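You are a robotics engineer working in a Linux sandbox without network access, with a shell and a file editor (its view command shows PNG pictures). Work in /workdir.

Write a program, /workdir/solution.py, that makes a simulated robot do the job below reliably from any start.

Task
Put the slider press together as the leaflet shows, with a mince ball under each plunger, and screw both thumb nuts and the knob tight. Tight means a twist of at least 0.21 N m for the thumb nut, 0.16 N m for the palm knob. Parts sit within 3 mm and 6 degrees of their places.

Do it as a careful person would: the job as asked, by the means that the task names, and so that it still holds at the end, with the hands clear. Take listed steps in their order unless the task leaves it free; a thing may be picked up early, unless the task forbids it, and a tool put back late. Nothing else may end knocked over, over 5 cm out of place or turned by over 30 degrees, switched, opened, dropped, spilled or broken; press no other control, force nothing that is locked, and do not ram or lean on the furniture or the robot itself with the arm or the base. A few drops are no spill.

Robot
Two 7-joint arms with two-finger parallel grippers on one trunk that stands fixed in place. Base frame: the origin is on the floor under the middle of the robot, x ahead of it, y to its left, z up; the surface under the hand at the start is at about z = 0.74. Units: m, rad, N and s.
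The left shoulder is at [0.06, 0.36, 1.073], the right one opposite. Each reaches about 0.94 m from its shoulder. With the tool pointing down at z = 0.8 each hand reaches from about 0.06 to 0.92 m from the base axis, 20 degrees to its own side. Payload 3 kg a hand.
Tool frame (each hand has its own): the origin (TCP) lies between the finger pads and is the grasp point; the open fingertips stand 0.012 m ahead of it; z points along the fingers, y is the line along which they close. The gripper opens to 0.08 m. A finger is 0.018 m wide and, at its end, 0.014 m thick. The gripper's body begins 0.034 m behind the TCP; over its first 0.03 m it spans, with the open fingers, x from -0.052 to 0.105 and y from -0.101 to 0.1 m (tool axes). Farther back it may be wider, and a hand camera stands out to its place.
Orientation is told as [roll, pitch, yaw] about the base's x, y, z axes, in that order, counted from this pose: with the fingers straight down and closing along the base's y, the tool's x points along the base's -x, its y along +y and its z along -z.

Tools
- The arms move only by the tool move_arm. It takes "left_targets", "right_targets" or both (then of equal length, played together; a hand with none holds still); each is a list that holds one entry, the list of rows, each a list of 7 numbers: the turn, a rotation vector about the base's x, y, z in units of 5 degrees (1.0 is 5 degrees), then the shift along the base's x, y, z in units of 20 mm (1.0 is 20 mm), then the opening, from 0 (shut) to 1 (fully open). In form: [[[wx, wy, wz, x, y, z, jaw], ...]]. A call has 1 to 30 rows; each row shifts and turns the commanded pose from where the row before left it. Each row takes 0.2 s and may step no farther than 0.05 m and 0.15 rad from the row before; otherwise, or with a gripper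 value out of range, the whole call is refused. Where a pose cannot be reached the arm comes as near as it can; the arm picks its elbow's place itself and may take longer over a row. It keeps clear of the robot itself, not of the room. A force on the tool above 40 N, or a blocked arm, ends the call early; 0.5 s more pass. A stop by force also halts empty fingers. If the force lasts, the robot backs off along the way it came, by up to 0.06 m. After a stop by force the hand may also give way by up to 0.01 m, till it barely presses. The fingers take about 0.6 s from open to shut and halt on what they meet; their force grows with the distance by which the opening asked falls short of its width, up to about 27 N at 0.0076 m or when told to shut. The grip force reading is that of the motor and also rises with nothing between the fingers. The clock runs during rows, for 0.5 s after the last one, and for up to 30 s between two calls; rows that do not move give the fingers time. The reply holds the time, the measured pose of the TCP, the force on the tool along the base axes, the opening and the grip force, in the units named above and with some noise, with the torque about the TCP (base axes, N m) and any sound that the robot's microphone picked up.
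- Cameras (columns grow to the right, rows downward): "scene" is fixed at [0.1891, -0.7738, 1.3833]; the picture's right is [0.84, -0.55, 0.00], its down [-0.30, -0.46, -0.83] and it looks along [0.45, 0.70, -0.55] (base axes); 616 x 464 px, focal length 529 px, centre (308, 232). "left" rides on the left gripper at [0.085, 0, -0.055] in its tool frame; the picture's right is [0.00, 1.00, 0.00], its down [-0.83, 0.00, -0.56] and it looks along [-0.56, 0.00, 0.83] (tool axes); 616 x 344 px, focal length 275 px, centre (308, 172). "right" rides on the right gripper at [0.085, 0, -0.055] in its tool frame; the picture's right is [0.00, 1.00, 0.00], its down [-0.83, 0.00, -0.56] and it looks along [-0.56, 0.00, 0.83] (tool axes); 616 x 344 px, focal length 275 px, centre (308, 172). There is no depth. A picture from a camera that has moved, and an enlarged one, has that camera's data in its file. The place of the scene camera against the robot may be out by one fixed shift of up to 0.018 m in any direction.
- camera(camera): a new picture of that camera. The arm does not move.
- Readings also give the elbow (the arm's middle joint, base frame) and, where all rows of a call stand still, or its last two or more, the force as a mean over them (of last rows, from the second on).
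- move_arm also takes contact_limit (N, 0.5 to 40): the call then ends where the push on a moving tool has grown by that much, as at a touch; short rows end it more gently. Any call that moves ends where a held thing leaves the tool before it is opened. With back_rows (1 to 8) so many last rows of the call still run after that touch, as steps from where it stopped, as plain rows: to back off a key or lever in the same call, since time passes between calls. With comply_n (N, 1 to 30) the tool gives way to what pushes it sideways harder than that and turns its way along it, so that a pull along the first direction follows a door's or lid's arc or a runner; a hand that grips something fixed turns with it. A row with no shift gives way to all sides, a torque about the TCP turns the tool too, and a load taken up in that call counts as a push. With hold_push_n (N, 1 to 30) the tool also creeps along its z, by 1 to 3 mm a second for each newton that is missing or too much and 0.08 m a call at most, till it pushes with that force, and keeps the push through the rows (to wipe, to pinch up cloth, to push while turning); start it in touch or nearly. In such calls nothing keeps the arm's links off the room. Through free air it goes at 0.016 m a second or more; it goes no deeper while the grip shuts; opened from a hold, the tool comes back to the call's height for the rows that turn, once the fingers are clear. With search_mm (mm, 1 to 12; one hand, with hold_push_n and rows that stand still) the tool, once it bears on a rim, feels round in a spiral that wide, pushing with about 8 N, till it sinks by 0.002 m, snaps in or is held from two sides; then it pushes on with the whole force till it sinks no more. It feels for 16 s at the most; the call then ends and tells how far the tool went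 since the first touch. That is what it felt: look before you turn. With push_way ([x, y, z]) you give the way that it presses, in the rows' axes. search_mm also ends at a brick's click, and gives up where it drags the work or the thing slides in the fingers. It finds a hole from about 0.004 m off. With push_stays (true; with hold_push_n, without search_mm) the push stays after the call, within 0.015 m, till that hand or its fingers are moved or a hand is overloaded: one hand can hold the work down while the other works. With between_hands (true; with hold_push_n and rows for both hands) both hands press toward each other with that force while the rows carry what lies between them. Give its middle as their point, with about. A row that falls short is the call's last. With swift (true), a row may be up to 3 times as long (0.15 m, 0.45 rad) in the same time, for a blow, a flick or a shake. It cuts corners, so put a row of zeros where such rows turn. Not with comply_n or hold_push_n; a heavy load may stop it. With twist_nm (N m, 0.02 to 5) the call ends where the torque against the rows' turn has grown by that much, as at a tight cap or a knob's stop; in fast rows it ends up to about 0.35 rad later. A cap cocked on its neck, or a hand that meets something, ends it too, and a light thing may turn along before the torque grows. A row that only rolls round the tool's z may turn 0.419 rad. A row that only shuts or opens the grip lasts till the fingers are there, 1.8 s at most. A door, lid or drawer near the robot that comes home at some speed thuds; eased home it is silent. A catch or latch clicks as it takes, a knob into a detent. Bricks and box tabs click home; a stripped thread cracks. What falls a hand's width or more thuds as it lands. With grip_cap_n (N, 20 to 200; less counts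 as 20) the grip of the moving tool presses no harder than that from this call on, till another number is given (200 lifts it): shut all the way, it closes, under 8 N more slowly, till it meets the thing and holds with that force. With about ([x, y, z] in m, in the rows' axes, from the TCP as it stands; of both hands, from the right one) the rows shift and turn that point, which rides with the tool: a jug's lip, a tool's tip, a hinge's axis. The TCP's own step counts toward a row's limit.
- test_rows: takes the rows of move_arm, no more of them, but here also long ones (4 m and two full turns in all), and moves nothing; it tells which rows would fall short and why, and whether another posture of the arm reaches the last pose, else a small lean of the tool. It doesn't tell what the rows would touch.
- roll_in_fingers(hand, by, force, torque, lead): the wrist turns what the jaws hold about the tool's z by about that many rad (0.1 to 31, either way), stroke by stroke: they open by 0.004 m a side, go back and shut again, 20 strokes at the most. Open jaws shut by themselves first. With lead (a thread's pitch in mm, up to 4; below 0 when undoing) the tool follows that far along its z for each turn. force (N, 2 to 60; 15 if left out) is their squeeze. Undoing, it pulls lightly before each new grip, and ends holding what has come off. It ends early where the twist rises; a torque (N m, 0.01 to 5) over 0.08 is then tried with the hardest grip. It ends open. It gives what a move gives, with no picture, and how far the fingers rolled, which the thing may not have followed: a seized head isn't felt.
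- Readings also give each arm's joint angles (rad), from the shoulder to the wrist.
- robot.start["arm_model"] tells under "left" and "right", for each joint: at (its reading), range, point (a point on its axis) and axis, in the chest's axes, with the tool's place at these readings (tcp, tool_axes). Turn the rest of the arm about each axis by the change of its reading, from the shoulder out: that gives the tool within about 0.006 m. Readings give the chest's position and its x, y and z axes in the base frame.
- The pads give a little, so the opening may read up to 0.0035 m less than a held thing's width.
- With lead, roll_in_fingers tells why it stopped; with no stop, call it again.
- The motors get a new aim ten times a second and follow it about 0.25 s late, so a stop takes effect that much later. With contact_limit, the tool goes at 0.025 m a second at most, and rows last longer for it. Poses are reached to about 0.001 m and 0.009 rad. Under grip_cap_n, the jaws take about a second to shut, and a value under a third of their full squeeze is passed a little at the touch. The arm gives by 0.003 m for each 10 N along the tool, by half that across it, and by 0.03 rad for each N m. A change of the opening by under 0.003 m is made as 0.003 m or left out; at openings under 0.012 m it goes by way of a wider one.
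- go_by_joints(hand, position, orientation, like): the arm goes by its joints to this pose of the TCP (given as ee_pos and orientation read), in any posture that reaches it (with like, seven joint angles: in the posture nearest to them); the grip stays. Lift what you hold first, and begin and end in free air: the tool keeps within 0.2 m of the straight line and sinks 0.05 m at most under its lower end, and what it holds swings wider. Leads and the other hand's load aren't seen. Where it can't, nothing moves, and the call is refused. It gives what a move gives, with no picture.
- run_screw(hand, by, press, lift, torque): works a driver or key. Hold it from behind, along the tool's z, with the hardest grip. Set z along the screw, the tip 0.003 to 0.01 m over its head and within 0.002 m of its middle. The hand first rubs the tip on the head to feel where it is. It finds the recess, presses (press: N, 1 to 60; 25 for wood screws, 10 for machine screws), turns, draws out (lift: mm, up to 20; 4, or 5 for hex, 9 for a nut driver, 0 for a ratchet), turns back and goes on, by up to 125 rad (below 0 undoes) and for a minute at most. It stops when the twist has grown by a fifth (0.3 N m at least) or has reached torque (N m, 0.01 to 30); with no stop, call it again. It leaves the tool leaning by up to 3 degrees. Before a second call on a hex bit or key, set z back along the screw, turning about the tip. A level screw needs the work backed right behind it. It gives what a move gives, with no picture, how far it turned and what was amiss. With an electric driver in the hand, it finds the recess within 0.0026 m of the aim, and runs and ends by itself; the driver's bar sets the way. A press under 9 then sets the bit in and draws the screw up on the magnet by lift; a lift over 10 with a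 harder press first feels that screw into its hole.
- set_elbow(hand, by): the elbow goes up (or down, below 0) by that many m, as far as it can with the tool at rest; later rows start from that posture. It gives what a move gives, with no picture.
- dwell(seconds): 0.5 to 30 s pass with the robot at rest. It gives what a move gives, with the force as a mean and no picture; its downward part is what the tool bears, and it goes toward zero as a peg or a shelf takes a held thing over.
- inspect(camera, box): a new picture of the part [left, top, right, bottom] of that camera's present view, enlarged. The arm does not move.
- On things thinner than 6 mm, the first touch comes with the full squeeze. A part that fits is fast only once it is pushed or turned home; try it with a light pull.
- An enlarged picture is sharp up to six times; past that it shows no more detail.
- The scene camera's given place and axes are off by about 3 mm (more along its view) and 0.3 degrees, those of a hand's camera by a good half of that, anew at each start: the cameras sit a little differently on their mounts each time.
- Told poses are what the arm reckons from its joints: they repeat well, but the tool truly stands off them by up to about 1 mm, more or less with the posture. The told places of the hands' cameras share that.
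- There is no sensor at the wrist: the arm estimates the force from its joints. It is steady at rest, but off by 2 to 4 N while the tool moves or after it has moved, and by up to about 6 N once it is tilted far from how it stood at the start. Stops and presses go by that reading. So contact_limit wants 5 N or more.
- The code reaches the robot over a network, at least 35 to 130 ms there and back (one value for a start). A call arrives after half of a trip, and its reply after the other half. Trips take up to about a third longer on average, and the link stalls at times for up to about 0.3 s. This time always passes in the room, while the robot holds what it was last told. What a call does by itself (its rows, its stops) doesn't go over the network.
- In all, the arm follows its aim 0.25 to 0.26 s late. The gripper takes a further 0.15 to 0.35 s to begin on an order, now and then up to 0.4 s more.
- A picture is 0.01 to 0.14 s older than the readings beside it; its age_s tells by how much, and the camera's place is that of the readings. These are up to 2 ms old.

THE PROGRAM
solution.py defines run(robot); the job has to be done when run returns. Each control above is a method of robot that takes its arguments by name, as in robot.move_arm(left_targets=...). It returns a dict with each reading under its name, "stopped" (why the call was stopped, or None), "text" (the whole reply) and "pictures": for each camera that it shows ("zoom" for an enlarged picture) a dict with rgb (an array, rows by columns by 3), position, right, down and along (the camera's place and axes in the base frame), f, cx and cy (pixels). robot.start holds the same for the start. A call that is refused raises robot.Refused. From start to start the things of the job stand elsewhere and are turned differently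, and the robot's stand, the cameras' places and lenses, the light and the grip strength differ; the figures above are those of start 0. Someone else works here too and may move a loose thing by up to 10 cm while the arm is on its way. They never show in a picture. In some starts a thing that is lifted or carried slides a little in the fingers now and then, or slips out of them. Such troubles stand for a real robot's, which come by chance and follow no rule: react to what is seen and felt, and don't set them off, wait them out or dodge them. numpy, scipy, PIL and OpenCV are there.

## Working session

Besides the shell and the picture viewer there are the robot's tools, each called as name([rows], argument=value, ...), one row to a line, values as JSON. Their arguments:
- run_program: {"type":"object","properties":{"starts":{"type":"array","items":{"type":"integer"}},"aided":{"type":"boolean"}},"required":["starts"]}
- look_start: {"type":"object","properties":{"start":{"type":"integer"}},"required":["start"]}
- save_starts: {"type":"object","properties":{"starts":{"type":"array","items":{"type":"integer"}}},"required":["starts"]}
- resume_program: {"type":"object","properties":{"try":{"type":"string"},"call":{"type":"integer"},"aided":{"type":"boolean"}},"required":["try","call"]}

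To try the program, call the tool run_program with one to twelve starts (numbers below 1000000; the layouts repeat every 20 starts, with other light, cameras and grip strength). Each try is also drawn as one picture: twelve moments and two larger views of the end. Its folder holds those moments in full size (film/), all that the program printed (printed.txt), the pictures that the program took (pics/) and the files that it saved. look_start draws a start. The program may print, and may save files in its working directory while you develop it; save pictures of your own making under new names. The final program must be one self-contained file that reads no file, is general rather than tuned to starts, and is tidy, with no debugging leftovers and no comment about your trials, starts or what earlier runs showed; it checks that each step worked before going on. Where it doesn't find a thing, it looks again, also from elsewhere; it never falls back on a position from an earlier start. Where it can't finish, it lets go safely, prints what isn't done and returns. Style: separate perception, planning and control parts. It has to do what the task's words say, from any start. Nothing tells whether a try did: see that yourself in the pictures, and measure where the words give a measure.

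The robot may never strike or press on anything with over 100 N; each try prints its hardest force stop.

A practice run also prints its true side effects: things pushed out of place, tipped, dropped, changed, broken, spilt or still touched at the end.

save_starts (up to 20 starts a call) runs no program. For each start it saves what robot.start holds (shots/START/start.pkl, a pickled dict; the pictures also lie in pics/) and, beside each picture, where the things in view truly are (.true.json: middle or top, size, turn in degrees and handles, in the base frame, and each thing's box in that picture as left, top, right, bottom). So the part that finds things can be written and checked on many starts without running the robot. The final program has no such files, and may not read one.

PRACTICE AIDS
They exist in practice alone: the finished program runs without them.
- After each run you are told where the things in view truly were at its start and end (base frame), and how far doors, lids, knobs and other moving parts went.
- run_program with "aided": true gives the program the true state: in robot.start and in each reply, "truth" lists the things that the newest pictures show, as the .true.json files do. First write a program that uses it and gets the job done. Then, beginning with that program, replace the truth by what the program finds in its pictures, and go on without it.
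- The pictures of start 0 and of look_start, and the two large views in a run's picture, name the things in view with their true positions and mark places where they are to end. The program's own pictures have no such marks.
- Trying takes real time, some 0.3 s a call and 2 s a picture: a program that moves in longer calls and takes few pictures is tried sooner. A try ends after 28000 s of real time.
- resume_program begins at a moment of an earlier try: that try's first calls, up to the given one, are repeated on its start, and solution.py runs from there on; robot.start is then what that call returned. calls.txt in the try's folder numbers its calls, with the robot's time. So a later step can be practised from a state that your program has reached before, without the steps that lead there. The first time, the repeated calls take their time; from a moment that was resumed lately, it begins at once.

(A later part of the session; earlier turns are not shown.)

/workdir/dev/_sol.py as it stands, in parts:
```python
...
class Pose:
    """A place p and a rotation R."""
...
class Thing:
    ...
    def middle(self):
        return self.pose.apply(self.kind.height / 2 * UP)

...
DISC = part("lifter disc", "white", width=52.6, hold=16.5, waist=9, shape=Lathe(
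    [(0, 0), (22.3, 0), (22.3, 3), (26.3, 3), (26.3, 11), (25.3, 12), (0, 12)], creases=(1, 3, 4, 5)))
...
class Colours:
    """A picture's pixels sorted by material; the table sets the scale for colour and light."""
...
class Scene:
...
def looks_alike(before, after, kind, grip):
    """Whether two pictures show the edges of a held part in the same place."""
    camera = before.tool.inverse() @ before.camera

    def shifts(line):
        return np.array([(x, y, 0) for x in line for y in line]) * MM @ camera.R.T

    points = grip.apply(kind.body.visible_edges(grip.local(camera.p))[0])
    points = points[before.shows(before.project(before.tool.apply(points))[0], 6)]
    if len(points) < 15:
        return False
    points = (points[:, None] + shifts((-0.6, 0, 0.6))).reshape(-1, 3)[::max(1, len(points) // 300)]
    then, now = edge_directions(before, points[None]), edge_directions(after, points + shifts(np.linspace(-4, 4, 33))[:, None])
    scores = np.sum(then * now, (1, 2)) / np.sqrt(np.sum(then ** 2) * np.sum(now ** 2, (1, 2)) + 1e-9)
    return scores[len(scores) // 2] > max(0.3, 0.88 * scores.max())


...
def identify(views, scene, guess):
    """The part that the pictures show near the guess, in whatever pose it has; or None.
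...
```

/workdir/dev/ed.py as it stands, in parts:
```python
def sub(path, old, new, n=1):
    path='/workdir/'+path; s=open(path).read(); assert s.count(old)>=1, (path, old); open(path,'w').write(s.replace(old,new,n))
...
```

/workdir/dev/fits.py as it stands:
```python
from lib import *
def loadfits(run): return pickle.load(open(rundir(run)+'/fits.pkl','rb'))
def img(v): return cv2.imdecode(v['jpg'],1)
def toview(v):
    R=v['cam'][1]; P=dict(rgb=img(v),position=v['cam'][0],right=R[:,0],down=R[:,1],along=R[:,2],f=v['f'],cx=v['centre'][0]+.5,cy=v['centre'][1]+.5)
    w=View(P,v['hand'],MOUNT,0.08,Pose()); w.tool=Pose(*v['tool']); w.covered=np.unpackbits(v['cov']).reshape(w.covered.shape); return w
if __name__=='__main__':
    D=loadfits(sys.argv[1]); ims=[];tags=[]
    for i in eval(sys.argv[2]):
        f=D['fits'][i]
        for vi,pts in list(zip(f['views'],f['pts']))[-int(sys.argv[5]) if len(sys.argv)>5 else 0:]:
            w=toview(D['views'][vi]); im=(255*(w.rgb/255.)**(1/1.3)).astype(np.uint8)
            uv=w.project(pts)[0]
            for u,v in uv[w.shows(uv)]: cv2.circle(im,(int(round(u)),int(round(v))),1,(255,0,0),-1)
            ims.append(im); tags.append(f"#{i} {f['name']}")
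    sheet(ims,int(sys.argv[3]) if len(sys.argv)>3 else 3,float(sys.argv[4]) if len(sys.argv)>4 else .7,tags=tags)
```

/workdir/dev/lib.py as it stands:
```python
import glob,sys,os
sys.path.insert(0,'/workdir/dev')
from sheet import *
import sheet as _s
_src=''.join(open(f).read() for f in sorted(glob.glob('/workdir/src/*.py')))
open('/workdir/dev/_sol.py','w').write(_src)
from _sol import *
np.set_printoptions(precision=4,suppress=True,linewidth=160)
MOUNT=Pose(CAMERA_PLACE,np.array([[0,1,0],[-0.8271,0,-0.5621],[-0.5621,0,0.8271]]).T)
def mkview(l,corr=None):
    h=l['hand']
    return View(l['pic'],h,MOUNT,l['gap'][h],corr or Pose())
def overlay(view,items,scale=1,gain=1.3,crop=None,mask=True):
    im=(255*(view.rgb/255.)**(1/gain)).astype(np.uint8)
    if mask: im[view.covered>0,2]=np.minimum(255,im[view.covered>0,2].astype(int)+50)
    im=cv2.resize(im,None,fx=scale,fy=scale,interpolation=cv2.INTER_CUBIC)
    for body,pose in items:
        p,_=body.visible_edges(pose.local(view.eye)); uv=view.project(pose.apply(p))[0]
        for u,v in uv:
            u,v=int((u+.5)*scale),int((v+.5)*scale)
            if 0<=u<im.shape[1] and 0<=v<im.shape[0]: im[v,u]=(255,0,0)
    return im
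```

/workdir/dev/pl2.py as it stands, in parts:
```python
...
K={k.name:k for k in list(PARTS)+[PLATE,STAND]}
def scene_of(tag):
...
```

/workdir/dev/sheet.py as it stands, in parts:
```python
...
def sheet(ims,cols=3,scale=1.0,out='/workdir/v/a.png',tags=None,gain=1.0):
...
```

```bash
cd /workdir; sed -n 1,60p src/58_measuring.py; sed -n 100,188p src/58_measuring.py; cat dev/sl2.py; cat dev/ed.py
```

```text
# ======================================================================================
# Perception: what is known of the table, of the press and of a part in the fingers
# ======================================================================================

@dataclass
class Scene:
    """The base's pose, the things that stand about, and the places that are filled."""
    room: Room
    base: Pose
    props: list
    loose: list
    done: list

    def fitted(self):
        return [Thing(place.kind, place.pose(self.base)) for place in self.done]

    def things(self):
        leaflet = [Thing(LEAFLET, self.room.leaflet @ LEAFLET_LEANING)] if self.room.leaflet else []
        return [Thing(BASE, self.base)] + leaflet + self.props + self.loose + self.fitted()

    def neighbours(self, thing):
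        """What may hide the thing from a camera close by."""
        return [other for other in self.things() if other is not thing
                and (not other.kind.round or np.linalg.norm(other.middle - thing.middle) < 0.17)]

    def missing(self, kind):
        return PARTS[kind] - sum(entry.kind is kind for entry in self.loose + self.done)

    def is_on_press(self, thing):
        return bool(np.all(np.abs(self.base.local(thing.cloud())[:, :2]) < [0.158, 0.048], 1).any())

    def without(self, thing):
        return replace(self, loose=[other for other in self.loose if other is not thing])


def press_with(places):
    """The base and the parts on it as one thing, but for the springs, whose spin is not known."""
    members = [(shape, offset + [place.x, 0, place.foot]) for place in places if place.kind is not SPRING
               for shape, offset in place.kind.body.members]
    return replace(BASE, body=Body(BASE.body.members + members))


def motion_between(kind, before, after):
    """The motion that takes a part from one pose to another, without a round part's spin."""
    R = shortest_turn(before.axis, after.axis) if kind.round else after.R @ before.R.T
    return Pose(after.p - R @ before.p, R)


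def edge_directions(view, points):
    """The picture's edges at points in the tool's frame, as vectors that do not tell light from dark."""
    down, across = np.gradient(view.edge_tones, axis=(0, 1))
    doubled = np.dstack([np.sum(across ** 2 - down ** 2, 2), np.sum(2 * across * down, 2)])
    doubled /= np.linalg.norm(doubled, axis=2, keepdims=True) + 0.0005
    pixels = np.clip(np.rint(view.project(view.tool.apply(points))[0]), 0, np.array(doubled.shape[1::-1]) - 1).astype(int)
    return doubled[pixels[..., 1], pixels[..., 0]]


def looks_alike(before, after, kind, grip):
        return pose @ self.grip.inverse()

    def follow(self, view):
        """Takes over a slide that the picture shows; tells whether there was one."""
        if self.only_pinched or looks_alike(self.picture, view, self.kind, self.seen.pose):
            return False
        fit = fit_held(view, self.kind, self.seen.pose, may_have_slid=False)
        shift = distance(motion_between(self.kind, self.seen.pose, fit.pose) @ self.grip, self.grip, 0.02)
        if shift < (3 if self.kind is BALL else 0.7) * MM and fit.support > 0.75 * self.seen.support:
            return False
        fit = find_held(view, self.kind, self.seen.pose)
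        self.grip = motion_between(self.kind, self.seen.pose, fit.pose) @ self.grip
        self.picture, self.seen = view, fit
        return True


def fit_held(view, kind, grip, may_have_slid=True):
    """The fit of a held part, with its pose in the tool's frame.

    One picture tells the part's distance and pitch less well, so they are only fitted for a slide.
    """
    tool = view.tool
    pose = tool @ grip
    sight = unit(Thing(kind, pose).middle - view.eye)
    across = tool.R[:, 1]
    free = [([*np.cross(across, sight), 0, 0, 0], 0.05), ([*across, 0, 0, 0], 0.05),
            (turning(tool.R[:, 0], tool.p, pose), 1 * DEG)]
    if may_have_slid:
        free += [([*sight, 0, 0, 0], 3 * MM), (turning(across, tool.p, pose), 5 * DEG)]
    if kind is SPRING:
        free.append((turning(pose.axis, pose.p, pose), 0.3))
    if kind is BAR:
        free.append((turning(tool.axis, tool.p, pose), 1 * DEG))
    fit = fit_body([view], kind.body, pose, *zip(*free), reach=(5 if may_have_slid else 2.5) * MM)
    return replace(fit, pose=tool.inverse() @ fit.pose)


def find_held(view, kind, grip):
    """The same for a part that may have slid far along the fingers, or turned between them."""
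    near = fit_held(view, kind, grip)
    far = [fit_held(view, kind, Pose(R=turn([0, pitch, 0])) @ grip.shifted(-drop * view.tool.R[2]))
           for drop, pitch in product(np.arange(-6, 20, 6) * MM, np.array([0, -12, 12]) * DEG)]
    better = [fit for fit in far if fit.support > near.support + 0.1 and fit.count > 0.7 * near.count]
    return max(better, key=lambda fit: fit.support, default=near)


def landmark(place, base):
    """What a part is lined up with: its shapes on the base, and the corners of what to look at."""
    if place.kind in (DISC, RING):
        body, extent = BASE.body, [[-50, -50, 16], [50, 50, 20]]
    elif place.kind in (BALL, PLUNGER):
        body, extent = RING.body.shifted([place.x, 0, BASE_TOP]), [[-30, -30, 50], [30, 30, 84]]
    elif place.kind is KNOB:
        body, extent = BAR.body.shifted([0, 0, BAR_FOOT]), [[-25, -20, 125], [25, 20, 142]]
    else:
        body, extent = alone(POST).shifted([place.x, 0, BASE_TOP]), [[-15, -15, 110], [15, 15, 155]]
    return body, base.apply(box_corners(np.array(extent) * MM) + [place.x, 0, 0])


def fit_landmark(views, body, base):
    """Where the base would stand, going by these shapes on it alone."""
    twists = np.eye(6)[[0, 1, 2, 5] if np.ptp(body.cloud[:, 0]) > 2 * POST_X else [0, 1, 2]]
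    return fit_body(views, body, base.at_height(TABLE_Z), twists, [0.05, 0.05, 0.5 * MM, 2 * DEG][:len(twists)], 6 * MM)


def hole_offset(views, base, place):
    """How far the bar's hole lies from the post at the place, along the bar and across it."""
    post = Thing(replace(BASE, body=POSTS), base)
    hole = base @ Pose([place.x, 0, BAR_FOOT])
    fit = fit_body([view.among([post]) for view in views], BAR.body.shifted([-place.x, 0, 0]), hole,
                   np.eye(6)[[0, 1, 2, 5]], [0.05, 0.05, 1 * MM, 1 * DEG], 5 * MM)
    return hole.local(fit.pose.p)[:2] * (fit.support > 0.35)


def ball_offset(views, scene, place):
    """How far the ball lies from the middle of its ring, level, in the base frame."""
    ball = Thing(BALL, place.pose(scene.base))
    around = [thing for thing in scene.fitted() if thing.kind is RING]
    fit = fit_body([view.among(around) for view in views], BALL.body, ball.pose, reach=7 * MM)
    return (fit.pose.p - ball.pose.p) * (fit.support > 0.25)


def shows_mince(view, point):
    """Whether the picture has the colour of mince round the point."""
    pixel, depth = view.project(point)
    half = int(5 * MM * view.f / depth)
    u, v = np.round(pixel).astype(int)
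    patch = view.rgb[max(v - half, 0):v + half + 1, max(u - half, 0):u + half + 1].reshape(-1, 3).astype(float)
    return len(patch) > 0 and np.mean(patch[:, 0] > 1.3 * patch[:, 2] + 4) > 0.6
from fits import *
import multiprocessing as mp, _sol
def one(d):
    D=pickle.load(open(d+'/fits.pkl','rb')); out=[]; ref=None; last=None; F=D['fits']; kinds={k.name.split()[-1]:k for k in PARTS}
    for i,f in enumerate(F):
        tag,kind=(f['name'].split()+[''])[:2]
        if tag=='part': ref=None
        if tag!='held': continue
        vi=f['views'][0]
        if ref is None or ref[0]==vi:
            v=toview(D['views'][vi]); ref=(vi,v,v.tool.inverse()@Pose(*f['end'])); continue
        if vi==last: continue
        last=vi; v=toview(D['views'][vi]); slid=i+1<len(F) and F[i+1]['name'].startswith('found')
        out.append((d[-2:],i,kind,bool(looks_alike(ref[1],v,kinds[kind],ref[2])),slid))
    return out
if __name__=='__main__':
    with mp.Pool(2) as p: A=sum(p.map(one,sorted(glob.glob('/workdir/runs/039_start*'))),[])
    print(len(A),[(a[0],a[1],a[2][:3]) for a in A if not a[3]]); print([(a[0],a[1],a[2][:3]) for a in A if a[3] and a[4]])
def sub(path, old, new, n=1):
    path='/workdir/'+path; s=open(path).read(); assert s.count(old)>=1, (path, old); open(path,'w').write(s.replace(old,new,n))
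def cut(path, start, end, new=''):
    path='/workdir/'+path; s=open(path).read(); a=s.index(start); b=s.index(end,a) if end else len(s); open(path,'w').write(s[:a]+new+s[b:])
C='src/70_control.py'; H='src/80_handling.py'; M='src/58_measuring.py'; P='src/60_planning.py'; CH='src/62_choosing.py'; J='src/90_job.py'; F='src/55_finding.py'; L='src/75_looking.py'; K='src/30_parts.py'
```

```bash
cd /workdir; cat dev/trace.py; cat dev/fits.py | head -60; cat dev/pl2.py
```

```text
# ---- dev tracing (not part of the final program) ----
import pickle, traceback, re, time, faulthandler
_fault = open("fault.txt", "w"); faulthandler.enable(_fault)
np.set_printoptions(precision=1, suppress=True, linewidth=200)
_T = dict(n=0, clock=0, views=[], fits=[], truth={}, surveys=[], studies=[])
_log = open('trace.txt', 'w')
def T(*a): print('[%d %.0f]' % (_T['n'], _T['clock']), *a, file=_log, flush=True)
def _mm(v): return np.asarray(v) / MM
def _sh(t): return t.kind.name.split()[-1]
_call = Link.call
def _spy_call(self, name, **k):
    r = _call(self, name, **k); _T['n'] += 1; _T['clock'] = r.get('clock', _T['clock'])
    _T['text'] = ' | '.join(l for l in r['text'].split('\n') if not re.match(r'(left|right)_|chest|clock|stopped', l))[:300]
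    if r.get('truth'): _T['truth'] = r['truth']
    if 'left_elbow' in r: _T['ey'] = max(_T.get('ey', 0), r['left_elbow'][1])
    h = k.get('hand') or ('left' if 'left_targets' in k else 'right')
    heard = [l for l in r['text'].split('\n') if l.startswith('heard')]
    why = re.sub(r'; the commanded pose.*', '', r.get('stopped') or '').replace('the force on the tool changed by as much as was asked', 'TOUCH')
    if name == 'move_arm' and (why or heard or 'contact_limit' in k or (len(k[h + '_targets'][0]) == 1 and not any(k[h + '_targets'][0][0][:6]))) or name in ('roll_in_fingers', 'dwell', 'go_by_joints'):
        T('   ', name[:4], h[0], _mm(r[h + '_ee_pos']) - [0, 0, 740], 'F', np.array(r[h + '_ft_force']), 'Tz%.2f' % r[h + '_ft_torque'][2], 'gap%.1f gf%.0f' % (r[h + '_finger_gap'] / MM, r[h + '_grasp_force']), why, *heard,
          *[l for l in r['text'].split('\n') if l.startswith(('fingers', 'strokes'))], *(['q', np.array(r[h + '_joint angles'])] if name[0] == 'r' else []))
    if name == 'test_rows' and 'every row is in reach' not in r['text']: T('    TEST', r['text'][:400].replace('\n', ' | '))
    return r
Link.call = _spy_call
_fb = fit_body
def fit_body(views, body, pose, *a, **k):
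    f = _fb(views, body, pose, *a, **k); f.dbg = (views, body, pose); return f
def _note(tag, f, name, pose=None):
    if not _T.get('on') or not f.dbg[0]: return
    views, body, start = f.dbg; pose = pose or f.pose; Rt = views[-1].tool.R
    T('    fit#%d' % len(_T['fits']), tag, name, 'sup%.2f n%d' % (f.support, f.count), 'd', _mm((pose.p - start.p) @ Rt), 'rot', rotvec_of(shortest_turn(start.axis, pose.axis) if 'spring' in name else pose.R @ start.R.T) @ Rt / DEG)
    _T['fits'].append(dict(name=tag + ' ' + name, call=_T['n'], start=(start.p, start.R), end=(pose.p, pose.R), views=[_keep(v) for v in views],
                           pts=[(lambda p: p[v.unhidden(p)])(pose.apply(body.visible_edges(pose.local(v.eye))[0])).astype(np.float32) for v in views]))
def replace(o, _r=replace, **k):
    n = _r(o, **k)
    if hasattr(o, 'dbg'): n.dbg = o.dbg
    return n
_fp, _fh, _fl = fit_part, fit_held, fit_landmark
def fit_part(v, t, *a, **k): f = _fp(v, t, *a, **k); _note('part', f, _sh(t)); return f
def fit_held(v, kind, *a, **k): f = _fh(v, kind, *a, **k); _note('held', f, kind.name.split()[-1], v.tool @ f.pose); return f
def fit_landmark(*a, **k): f = _fl(*a, **k); _note('mark', f, ''); return f
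def _pack(v): return dict(jpg=cv2.imencode('.jpg', v.rgb, [cv2.IMWRITE_JPEG_QUALITY, 95])[1], cam=(v.camera.p, v.camera.R), f=v.f, centre=v.centre, tool=(v.tool.p, v.tool.R), hand=v.hand, cov=np.packbits(v.covered), call=_T['n'])
def _keep(v):
    for i, (r, _) in enumerate(_T['views']):
        if r is v.rgb: return i
    _T['views'].append((v.rgb, _pack(v)))
    return len(_T['views']) - 1
def _wrap(cls, name, before=None, after=None):
    old = getattr(cls, name) if cls else globals()[name]
    def new(*a, **k):
        if before: before(*a, **k)
        r = old(*a, **k)
        if after: after(r, *a, **k)
        return r
    setattr(cls, name, new) if cls else globals().update({name: new})
def _sv(r, arms, room, done, *a, **k):
    _T['on'] = True; s, guesses = r
    miss = {q.name.split()[-1]: n - sum(t.kind is q for t in s.loose + s.fitted()) for q, n in PARTS.items()}
    T('SURVEY base', _mm(s.base.p), '%.1f' % (s.base.yaw / DEG), 'missing', {a: b for a, b in miss.items() if b}, [(_sh(t), _mm(t.middle), round(t.pose.tilt / DEG)) for t in s.loose if t.pose.tilt > .1], 'guesses', [(_sh(t), _mm(t.middle).round().astype(int).tolist()) for t in guesses])
    _T['surveys'].append(dict(views=[_pack(v) for v in _T['sweep']], truth=_T['sweep_truth'], done=[(p.kind.name, p.x) for p in done], loose=[(t.kind.name, t.pose.p, t.pose.R) for t in s.loose], base=(s.base.p, s.base.R)))
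_wrap(None, 'survey', lambda *a, **k: _T.update(on=False, sweep_truth=[]), _sv)
_wrap(None, 'sweep', None, lambda r, *a, **k: _T.update(sweep=r))
_wrap(Arm, 'glance', None, lambda r, *a: _T.get('on') or _T['sweep_truth'].extend(_T['truth']))
def _true(name, p):
    c = [t for t in _T['truth'] if t['name'].split()[-1] == name.split()[-1]]
    if not c: return ''
    t = min(c, key=lambda t: np.linalg.norm(t['centre'] - p)); return 'true-%s tilt%s' % (_mm(t['centre'] - p), t['tilt'])
_wrap(Handler, 'take', lambda h, w: T('TAKE', _sh(w.thing), w.reach.hand, _mm(w.pose.p), 'yaw%.0f lean%.0f tilt%.0f' % (tool_yaw(w.grasp) / DEG, lean_of(w.grasp) / DEG, w.pose.tilt / DEG)))
_wrap(Handler, 'insert', lambda h, arm, p: T('INSERT', _sh(p), p.x))
_wrap(Handler, 'put_down', lambda h, arm, p=None: T('PUTDOWN', _sh(arm.load), p and (_mm(p.xy), p.rest)))
_wrap(Handler, 'seated', None, lambda r, h, arm, p, t: T('    SEATED' if r else '    ASTRAY', _sh(p), _true(p.kind.name, Thing(p.kind, p.pose(h.scene.base)).middle)))
_wrap(Handler, 'study', lambda h, g: T('STUDY', _sh(g), _mm(g.middle)), lambda r, h, g: T('    STUDIED', r and (_mm(r.middle), round(r.pose.tilt / DEG), _true(r.kind.name, r.middle))))
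_wrap(None, 'identify', None, lambda r, views, sc, g: _T['studies'].append(dict(kind=g.kind.name, guess=(g.pose.p, g.pose.R), views=[_pack(v) for v in views], out=r and (r.pose.p, r.pose.R), call=_T['n'])))
_wrap(None, 'best_fit', None, lambda r, *a: T('    best sup%.2f n%d tilt%.0f' % (r.support, r.count, r.pose.tilt / DEG)))
def _rel():
    b = [t for t in _T['truth'] if t['name'] == 'mince ball']; r = [t for t in _T['truth'] if t['name'] == 'mould ring']
    return [(_mm(np.subtract(x['centre'], y['centre']))[:2].round().tolist(), y['centre'][1]) for x in b for y in r if np.linalg.norm(np.subtract(x['centre'], y['centre'])) < .02]
_bo = ball_offset
def ball_offset(views, scene, place):
    g = globals(); old = g['fit_body']; keep = []
    g['fit_body'] = lambda *a, **k: keep.append(old(*a, **k)) or keep[-1]
    r = _bo(views, scene, place); g['fit_body'] = old; _note('off', keep[0], 'ball')
    T('    ballOff', _mm(r), 'y%.3f' % place.pose(scene.base).p[1], _rel()); return r
_fi = find_held
def find_held(v, kind, grip):
    _T['on'] = False; f = _fi(v, kind, grip); _T['on'] = True; _note('found', f, kind.name.split()[-1], v.tool @ f.pose); T('    moved', _mm(f.pose.p - grip.p)); return f
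_wrap(Arm, 'nip_up', None, lambda r, a, *x: T('    NIP', r))
_wrap(Arm, 'untangle', lambda a: T('    UNTANGLE', a.hand, a.angles))
_wrap(None, 'hole_offset', None, lambda r, *a: T('    hole', _mm(r)))
_wrap(Linkage, 'swing_for', None, lambda r, l, q, p: T('    SWING', len(r), 'q', q, 'room%.3f' % l.room_along(r[-1] if r else q, p)))
_wrap(Linkage, 'strays', None, lambda r, l, q, p: r and T('    STRAYS', q.round(2).tolist(), [(_mm(x.p).round().tolist(), round(tool_yaw(x) / DEG)) for x in p[::3]]))
_wrap(Arm, 'arrived', None, lambda r, a, end, stopped: r or stopped or T('    SHORT', a.hand, _mm(a.reckoned.p - end.p), 'q', np.array(a.reading('joint angles')), _T['text']))
_wrap(Load, 'follow', None, lambda r, l, f: r and T('    SLID', _mm(l.grip.p), 'tilt%.1f' % (180 - l.grip.tilt / DEG)))
_wrap(Arm, 'line_up', lambda *a, **k: _T.update(n0=_T['n']), lambda r, a, pose, **k: T('    lineup', _T['n'] - _T['n0'], _mm(a.tool.p - pose.p), rotvec_of(a.tool.R @ pose.R.T) / DEG, 'yaw%.0f' % (tool_yaw(pose) / DEG)))
_wrap(Arm, 'feel_down', lambda a, *x, **k: _T.update(p0=a.tool.p), lambda r, a, *x, **k: T('    feel short%.1f drift' % (r / MM), _mm(a.tool.p - _T['p0'])))
_wrap(Arm, 'twist_down', None, lambda r, a, *x, **k: T('    twist short%.1f' % (r / MM)))
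_init = Mishap.__init__
def _mis(self, *a): T('MISHAP', *a); _init(self, *a)
Mishap.__init__ = _mis
_run = run
def run(robot):
    try: _run(robot)
    except Exception: T(traceback.format_exc()); print('CRASH', traceback.format_exc()[-300:])
    finally:
        T('END elbow', _T.get('ey')); pickle.dump(dict(views=[v for _, v in _T['views']], fits=_T['fits'], surveys=_T['surveys'], studies=_T['studies']), open('fits.pkl', 'wb'))
from lib import *
def loadfits(run): return pickle.load(open(rundir(run)+'/fits.pkl','rb'))
def img(v): return cv2.imdecode(v['jpg'],1)
def toview(v):
    R=v['cam'][1]; P=dict(rgb=img(v),position=v['cam'][0],right=R[:,0],down=R[:,1],along=R[:,2],f=v['f'],cx=v['centre'][0]+.5,cy=v['centre'][1]+.5)
    w=View(P,v['hand'],MOUNT,0.08,Pose()); w.tool=Pose(*v['tool']); w.covered=np.unpackbits(v['cov']).reshape(w.covered.shape); return w
if __name__=='__main__':
    D=loadfits(sys.argv[1]); ims=[];tags=[]
    for i in eval(sys.argv[2]):
        f=D['fits'][i]
        for vi,pts in list(zip(f['views'],f['pts']))[-int(sys.argv[5]) if len(sys.argv)>5 else 0:]:
            w=toview(D['views'][vi]); im=(255*(w.rgb/255.)**(1/1.3)).astype(np.uint8)
            uv=w.project(pts)[0]
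            for u,v in uv[w.shows(uv)]: cv2.circle(im,(int(round(u)),int(round(v))),1,(255,0,0),-1)
            ims.append(im); tags.append(f"#{i} {f['name']}")
    sheet(ims,int(sys.argv[3]) if len(sys.argv)>3 else 3,float(sys.argv[4]) if len(sys.argv)>4 else .7,tags=tags)
# offline planning test on a run's survey:  pl2.py RUN:START[:k] ...
from fits import *
import time
K={k.name:k for k in list(PARTS)+[PLATE,STAND]}
def scene_of(tag):
    r,s,*k=tag.split(':'); fn=f'/tmp/scene_{r}_{s}_{k[0] if k else 0}.pkl'; steps=leaflet_steps()
    if not os.path.exists(fn):
        S=loadfits(f'{r}:{s}')['surveys'][int(k[0]) if k else 0]
        F=Finder([toview(v) for v in S['views']]); del S['views']
        pickle.dump((F.room,[(p.kind.name,p.pose) for p in F.props],S),open(fn,'wb'))
    room,props,S=pickle.load(open(fn,'rb'))
    done=[p for st in steps for p in st if (p.kind.name,p.x) in S['done']]
    return Scene(room,Pose(*S['base']),[Thing(K[n],p) for n,p in props],[Thing(K[n],Pose(p,R)) for n,p,R in S['loose']],done),steps
def play(sc,steps,upto=99):
    R=[Reach(h) for h in HANDS]; t0=time.time(); out=[]; tmax=0
    for step in steps[:upto]:
        for n in range(12):
            places=[p for p in step if p not in sc.done]
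            if not places: break
            t1=time.time()
            P=Planner(sc,R); tag='CLEAR'; mv=P.next_clearing(); f=None
            if not mv: tag='RESCUE'; mv=P.next_rescue([places]+steps[steps.index(step)+1:])
            if not mv:
                f=P.next_fitting(places); tag='DETOUR'
                if not f: mv=P.next_detour(places)
            tmax=max(tmax,time.time()-t1)
            if f:
                w,p=f; tool,room=P.stance(w.reach,w.load,p.pose(sc.base,p.release_height(w.load.grip)),w.thing)
                pm=[x.merit for x in P.ways_to_take(w.thing) if x.grasp is w.grasp][0]; lean=lean_of(w.grasp)/DEG
                out.append(f"{p.kind.name.split()[-1][:3]}{w.reach.hand[0].upper()}"+(f"({pm/MM:.0f},{room/MM:.1f})" if pm<.006 or room<(.0015 if p.kind in (BALL,SPRING) else .003) else '')+(f"^{lean:.0f}" if lean>5 else '')); sc.loose.remove(w.thing); sc.done.append(p)
            elif mv:
                w,spot=mv; pose=spot.holding(w.thing.kind).pose
                out.append(f"[{tag} {w.thing.kind.name.split()[-1]} {w.reach.hand[0]} lean{lean_of(w.grasp)/DEG:.0f} {w.thing.pose.p[:2].round(2)}t{w.thing.pose.tilt/DEG:.0f}->{pose.p[:2].round(2)}t{w.releases[spot.rest]}/{spot.rest}]"); w.thing.pose=pose
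            else: out.append(f'STUCK {places[0].kind.name} {[t.pose.p.round(2) for t in sc.loose if t.kind is places[0].kind]}'); sc.done+=places; sc.loose=[t for t in sc.loose if t.kind is not places[0].kind]; break
    return ' '.join(out)+' t%.0f/%.1f'%(time.time()-t0,tmax)
if __name__=='__main__':
    for tag in sys.argv[1:]:
        sc,steps=scene_of(tag); print(tag,sc.base.p,play(sc,steps),flush=True)
```

```bash
cd /workdir/dev; python - <<'E'
from ed import *
sub(M,"""    points = (points[:, None] + shifts((-0.6, 0, 0.6))).reshape(-1, 3)[::max(1, len(points) // 300)]
""","""    points = (points[:, None] + shifts((-0.6, 0, 0.6))).reshape(-1, 3)
    points = points[np.random.default_rng(0).permutation(len(points))[:600]]
""")
E
cat build.sh; cat lib.py | head -30; cd ..; dev/build.sh; cd dev; time /usr/bin/time -v python sl2.py 2>&1 | egrep -v "^\s" | cut -c1-1500
```

```text
#!/bin/bash
cd /workdir; cat src/*.py dev/trace.py "$@" > solution.py; python3 -c "import ast;ast.parse(open('solution.py').read())" && wc -l solution.py
import glob,sys,os
sys.path.insert(0,'/workdir/dev')
from sheet import *
import sheet as _s
_src=''.join(open(f).read() for f in sorted(glob.glob('/workdir/src/*.py')))
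open('/workdir/dev/_sol.py','w').write(_src)
from _sol import *
np.set_printoptions(precision=4,suppress=True,linewidth=160)
MOUNT=Pose(CAMERA_PLACE,np.array([[0,1,0],[-0.8271,0,-0.5621],[-0.5621,0,0.8271]]).T)
def mkview(l,corr=None):
    h=l['hand']
    return View(l['pic'],h,MOUNT,l['gap'][h],corr or Pose())
def overlay(view,items,scale=1,gain=1.3,crop=None,mask=True):
    im=(255*(view.rgb/255.)**(1/gain)).astype(np.uint8)
    if mask: im[view.covered>0,2]=np.minimum(255,im[view.covered>0,2].astype(int)+50)
    im=cv2.resize(im,None,fx=scale,fy=scale,interpolation=cv2.INTER_CUBIC)
    for body,pose in items:
        p,_=body.visible_edges(pose.local(view.eye)); uv=view.project(pose.apply(p))[0]
        for u,v in uv:
            u,v=int((u+.5)*scale),int((v+.5)*scale)
            if 0<=u<im.shape[1] and 0<=v<im.shape[0]: im[v,u]=(255,0,0)
    return im
2807 solution.py
bash: line 694: /usr/bin/time: No such file or directory
real	0m0.006s
user	0m0.002s
sys	0m0.005s
```

```bash
cd /workdir; grep -n -E "STUD|SURVEY|best|MISHAP|INSERT|TAKE|feel" runs/042_start96/trace.txt | head -50 | cut -c1-250; cat src/75_looking.py
```

```text
1:[41 58] SURVEY base [ 474.5 -128.6  740. ] -86.4 missing {} [] guesses []
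2:[41 58] TAKE disc left [533.4 114.8 740. ] yaw-75 lean0 tilt0
7:[48 86]     feel short0.8 drift [  0.5   0.2 -19.3]
13:[52 89] INSERT disc 0.0
15:[57 95] MISHAP the lifter disc slipped out of the fingers
21:[80 122] SURVEY base [ 474.4 -133.6  739.9] -86.2 missing {'disc': 1, 'ball': 1} [] guesses [('disc', [468, -140, 766]), ('disc', [430, -68, 880]), ('disc', [426, -234, 880]), ('ball', [244, -398, 760]), ('ball', [366, 234, 760])]
22:[80 122] STUDY disc [ 468.  -140.   766.3]
23:[89 143]     best sup0.62 n993 tilt1
24:[89 143]     STUDIED None
25:[89 143] STUDY disc [430. -68. 880.]
31:[104 180]     best sup0.00 n0 tilt179
32:[104 180]     best sup0.00 n0 tilt177
33:[104 180]     STUDIED None
34:[104 180] STUDY disc [ 426. -234.  880.]
35:[113 221]     best sup0.23 n800 tilt94
36:[113 221]     best sup0.29 n690 tilt81
37:[113 221]     STUDIED None
38:[113 221] STUDY ball [ 244.  -398.   760.5]
41:[125 267]     best sup0.59 n531 tilt0
42:[125 267]     STUDIED (array([ 229.4, -398.8,  760.5]), 0, '')
43:[125 267] STUDY disc [ 474.4 -133.6  763.9]
48:[139 293]     best sup0.69 n1002 tilt0
49:[139 293]     STUDIED None
50:[139 293] STUDY disc [469.2 -53.8 763.9]
54:[152 324]     STUDIED None
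55:[152 324] STUDY disc [ 479.6 -213.4  763.9]
63:[169 350]     STUDIED None
64:[169 350] TAKE disc right [261.1  91.8 740. ] yaw52 lean0 tilt0
71:[179 368]     feel short-0.8 drift [ -0.3  -0.6 -20.7]
77:[183 371] INSERT disc 0.0
81:[193 380]     feel short12.4 drift [0.2 0.1 0.1]
86:[202 386]     feel short12.5 drift [ 0.2 -0.2 -2.6]
90:[206 389]     feel short12.6 drift [ 0.3  0.  -1.9]
94:[210 393]     feel short12.8 drift [ 0.4  0.  -1.7]
98:[216 398]     feel short12.2 drift [-0.1  0.   0. ]
102:[221 402]     feel short12.8 drift [ 0.1  0.  -0.1]
104:[222 403] MISHAP the lifter disc does not go into its place
108:[228 412]     feel short1.1 drift [  0.5   0.3 -14.9]
116:[254 440] SURVEY base [ 474.4 -130.2  739.9] -86.2 missing {'disc': 1} [] guesses [('disc', [462, -130, 766]), ('disc', [480, -72, 840]), ('disc', [420, -206, 880])]
117:[254 440] STUDY disc [ 462.  -130.   766.3]
118:[263 458]     best sup0.69 n935 tilt1
119:[263 458]     STUDIED None
120:[263 458] STUDY disc [480. -72. 840.]
121:[272 471]     best sup0.00 n0 tilt0
122:[272 471]     best sup0.52 n416 tilt171
123:[272 471]     STUDIED None
124:[272 471] STUDY disc [ 420. -206.  880.]
129:[286 528]     best sup0.30 n928 tilt86
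130:[286 528]     best sup0.29 n920 tilt86
131:[286 528]     STUDIED None


# ======================================================================================
# Control: looking the table over
# ======================================================================================

def sweep(arms, variant):
    """Pictures of the whole table from both hands; each variant looks from other places."""
    ahead, aside, yaw = [(0.0, 0.0, 0.0), (0.07, -0.05, 25.0), (0.03, 0.04, -25.0)][variant % 3]
    axes, views = tool_axes(yaw * DEG, 10 * DEG), []
    for sides, xs in (((0.36, -0.12), (0.55, 0.40, 0.26)), ((0.12, -0.42), (0.26, 0.40, 0.55))):
        for x in xs:
            eyes = [np.array([x + ahead, y + aside, 1.16]) for y in sides]
            move_both(arms, [aimed_at(arm.mount, eye, 0, axes) for arm, eye in zip(arms, eyes)])
            views += [arm.glance() for arm in arms]
    move_both(arms, [arm.reach.rest for arm in arms])
    return views


def calibrate_camera(arm, base):
    """Looks at the base from several sides to find how the hand's camera sits."""
    extent = base.apply(box_corners(np.array([[-0.12, -0.05, 0], [0.12, 0.05, 0.02]])))
    views = []
    for yaw, lean, length in ((-55, 0, 0.29), (0, 0, 0.29), (55, 0, 0.29), (0, 25, 0.29), (0, 0, 0.42)):
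        pose = arm.reach.within(aimed_at(arm.mount, base.apply(BASE_TOP * UP), length, tool_axes(yaw * DEG, lean * DEG)))
        arm.swing_elbow_for([pose])
        arm.move(pose)
        views.append(arm.close_up(extent))
    arm.swing_elbow_for([arm.reach.rest])
    arm.move(arm.reach.rest)
    correction, fit = calibrate(views, BASE.body, base.at_height(TABLE_Z))
    if fit.support < 0.4:
        raise Mishap(f"the {arm.hand} camera could not be calibrated on the base")
    arm.correction, arm.calibrated = correction, True


def find_press(finder, earlier, done):
    press = press_with(done)
    found = earlier and finder.confirm(Thing(press, earlier.base)) or finder.find(press, 1)
    if not found:
        raise Mishap("the base was not found")
    return found[0].pose


def survey(arms, earlier, done, variant):
    """Looks the table over. Returns the scene, and guesses at the parts that need a closer look."""
    views, room = sweep(arms, variant), earlier and earlier.room
    if not all(arm.calibrated for arm in arms):
        base = find_press(Finder(views, room), earlier, done)
        for arm in arms:
            if not arm.calibrated:
                calibrate_camera(arm, base)
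        for view in views:
            view.camera = view.told @ arms[HANDS.index(view.hand)].correction
    finder = Finder(views, room)
    scene = Scene(finder.room, find_press(finder, earlier, done), finder.props, [], done)
    scene.loose = [same for thing in (earlier.loose if earlier else ()) for same in finder.confirm(thing)]
    lost = [kind for kind in CLEAREST_FIRST if scene.missing(kind)]
    found = [thing for kind in lost for thing in finder.find(kind, scene.missing(kind))]
    scene.loose += found
    guesses = found if earlier else []
    return scene, guesses + [guess for kind in lost if kind.round and (earlier or scene.missing(kind))
                             for guess in find_strays(finder.map, scene, kind)]
```

```bash
cd /workdir/dev; time python sl2.py 2>&1 | cut -c1-1500
```

```text
362 [('60', 25, 'bar'), ('60', 27, 'bar'), ('62', 47, 'bal'), ('62', 96, 'spr'), ('62', 159, 'kno'), ('62', 161, 'kno'), ('67', 116, 'spr'), ('67', 153, 'nut'), ('67', 160, 'nut'), ('68', 20, 'dis'), ('68', 22, 'dis'), ('68', 122, 'spr'), ('68', 123, 'spr'), ('68', 124, 'spr'), ('68', 126, 'spr'), ('70', 134, 'nut'), ('72', 108, 'spr'), ('72', 114, 'spr'), ('72', 116, 'spr'), ('72', 118, 'spr'), ('72', 119, 'spr'), ('72', 121, 'spr'), ('72', 123, 'spr'), ('72', 125, 'spr'), ('72', 127, 'spr'), ('72', 129, 'spr'), ('72', 130, 'spr'), ('72', 131, 'spr'), ('72', 133, 'spr'), ('72', 135, 'spr'), ('77', 25, 'dis'), ('77', 26, 'dis'), ('77', 28, 'dis'), ('77', 30, 'dis'), ('77', 31, 'dis'), ('77', 33, 'dis'), ('77', 53, 'dis'), ('77', 85, 'dis'), ('77', 87, 'dis'), ('77', 106, 'dis'), ('77', 116, 'dis'), ('77', 117, 'dis'), ('77', 118, 'dis'), ('77', 119, 'dis'), ('77', 131, 'dis'), ('77', 132, 'dis'), ('77', 144, 'dis'), ('77', 158, 'dis'), ('77', 170, 'dis'), ('77', 173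, 'dis'), ('77', 187, 'dis'), ('77', 188, 'dis'), ('77', 189, 'dis'), ('77', 201, 'dis'), ('77', 202, 'dis')]
[('61', 63, 'bal'), ('62', 94, 'spr'), ('62', 124, 'bus'), ('62', 126, 'bus'), ('63', 96, 'spr'), ('66', 103, 'spr'), ('67', 101, 'spr'), ('67', 126, 'bar'), ('68', 109, 'spr'), ('68', 113, 'spr'), ('68', 116, 'spr'), ('68', 119, 'spr'), ('68', 137, 'spr'), ('72', 26, 'bar'), ('72', 104, 'spr'), ('72', 110, 'spr'), ('72', 112, 'spr'), ('73', 67, 'bal'), ('73', 126, 'bar'), ('77', 50, 'dis'), ('77', 57, 'dis'), ('77', 171, 'dis')]
real	0m20.671s
user	0m28.870s
sys	0m4.882s
```

```bash
cd /workdir/dev; cat > id1.py <<'E'
from pl2 import *
import _sol
D=loadfits('42:96'); sc,steps=scene_of('42:96:1')
print([(t.kind.name,t.middle.round(3)) for t in sc.loose if t.kind is DISC])
ims=[]
for s in D['studies']:
    if s['call'] not in (89,139,263): continue
    views=[toview(v) for v in s['views']]
    g=Thing(K[s['kind']],Pose(*s['guess']))
    old=_sol.colour_share
    def cs(v,c,p):
        r=old(v,c,p); print('   colour',c,round(r,2)); return r
    _sol.colour_share=cs
    print(s['call'],_sol.identify(views,sc,g))
    _sol.colour_share=old
    for v in views:
        im=v.rgb.copy(); ims.append(im); im2=im.copy(); im2[Colours(v).layers['white']>0]=(255,0,0); ims.append(im2)
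sheet(ims[:12],4,.6)
E
python id1.py 2>&1 | tail -20 | cut -c1-200; grep -n "class Colours" -A42 ../src/50_survey.py
```

```text
[('lifter disc', array([0.261, 0.092, 0.746])), ('lifter disc', array([0.385, 0.347, 0.746]))]
   colour white 0.28
   colour white 0.35
89 None
   colour white 0.67
   colour white 0.67
139 Thing(kind=Kind(name='lifter disc', body=<_sol.Body object at 0x7f6e9b320910>, height=np.float64(0.012), colour='white', width=0.0526, hold=0.0165, waist=0.009000000000000001, round=True, reversib
   colour white 0.46
   colour white 0.58
263 Thing(kind=Kind(name='lifter disc', body=<_sol.Body object at 0x7f6e9b320910>, height=np.float64(0.012), colour='white', width=0.0526, hold=0.0165, waist=0.009000000000000001, round=True, reversib
11:class Colours:
12-    """A picture's pixels sorted by material; the table sets the scale for colour and light."""
13-
14-    def __init__(self, view):
15-        self.view = view
16-        logs = np.log(cv2.GaussianBlur(view.rgb.astype(np.float32), (0, 0), 0.9) + 4)
17-        logs -= self._table_colour(logs)
18-        tint = logs[..., [0, 2]] - logs[..., 1:2]
19-        nearest = np.argmin([np.sum((tint - t) ** 2, -1) for t in np.float32(list(TINTS.values()))], 0)
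20-        self.layers = {name: nearest == i for i, name in enumerate(TINTS)}
21-        green, grey = self.layers["green"], self.layers["grey"]
22-        light = logs.mean(-1)
23-        light -= self._spread(light, green & (view.covered == 0), 0.116 * view.f)
24-        sharp = view.tones(0.6).mean(-1)
25-        slope = np.hypot(cv2.Sobel(sharp, -1, 1, 0), cv2.Sobel(sharp, -1, 0, 1)) / 8
26-        self.layers.update(white=grey & (light > 0.3), black=(grey | green) & (light < -0.55),
27-                           steel=grey & (light > -0.5), warm=self.layers["warm"] | self.layers["wood"],
28-                           light=light, busy=np.clip(slope / 0.08, 0, 1) * (grey | green))
29-
30-    def _table_colour(self, logs):
31-        height, width = logs.shape[:2]
32-        pixels = np.stack(np.meshgrid(np.arange(0, width, 3), np.arange(0, height, 3)), -1).reshape(-1, 2)
33-        x, y, _ = self.view.on_plane(pixels, TABLE_Z).T
34-        pixels = pixels[(x > 0.28) & (x < 0.95) & (np.abs(y) < 0.6) & self.view.shows(pixels)]
35-        colours = logs[pixels[:, 1], pixels[:, 0]] if len(pixels) > 50 else logs.reshape(-1, 3)
36-        greenness = colours[:, 1] - 0.8 * colours[:, 0] - 0.2 * colours[:, 2]
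37-        return np.median(colours[greenness > np.percentile(greenness, 60)], 0)
38-
39-    @staticmethod
40-    def _spread(values, where, radius):
41-        """The values' mean over the chosen pixels, within about this radius round each pixel."""
42-        size = values.shape[::-1]
43-        small = [cv2.resize(np.float32(m), (size[0] // 8, size[1] // 8), interpolation=cv2.INTER_AREA)
44-                 for m in (values * where, where)]
45-        total, weight = (cv2.GaussianBlur(m, (0, 0), radius / 8) for m in small)
46-        return cv2.resize(total / (weight + 0.01), size)
47-
48-
49-def kernel(inner, outer, cell):
50-    """Averages over a ring."""
51-    line = np.arange(-np.ceil(outer / cell), np.ceil(outer / cell) + 1) * cell
52-    radius = np.hypot(*np.meshgrid(line, line))
53-    ring = np.clip((outer - radius) / cell + 0.5, 0, 1) * np.clip((radius - inner) / cell + 0.5 + (inner == 0), 0, 1)
```

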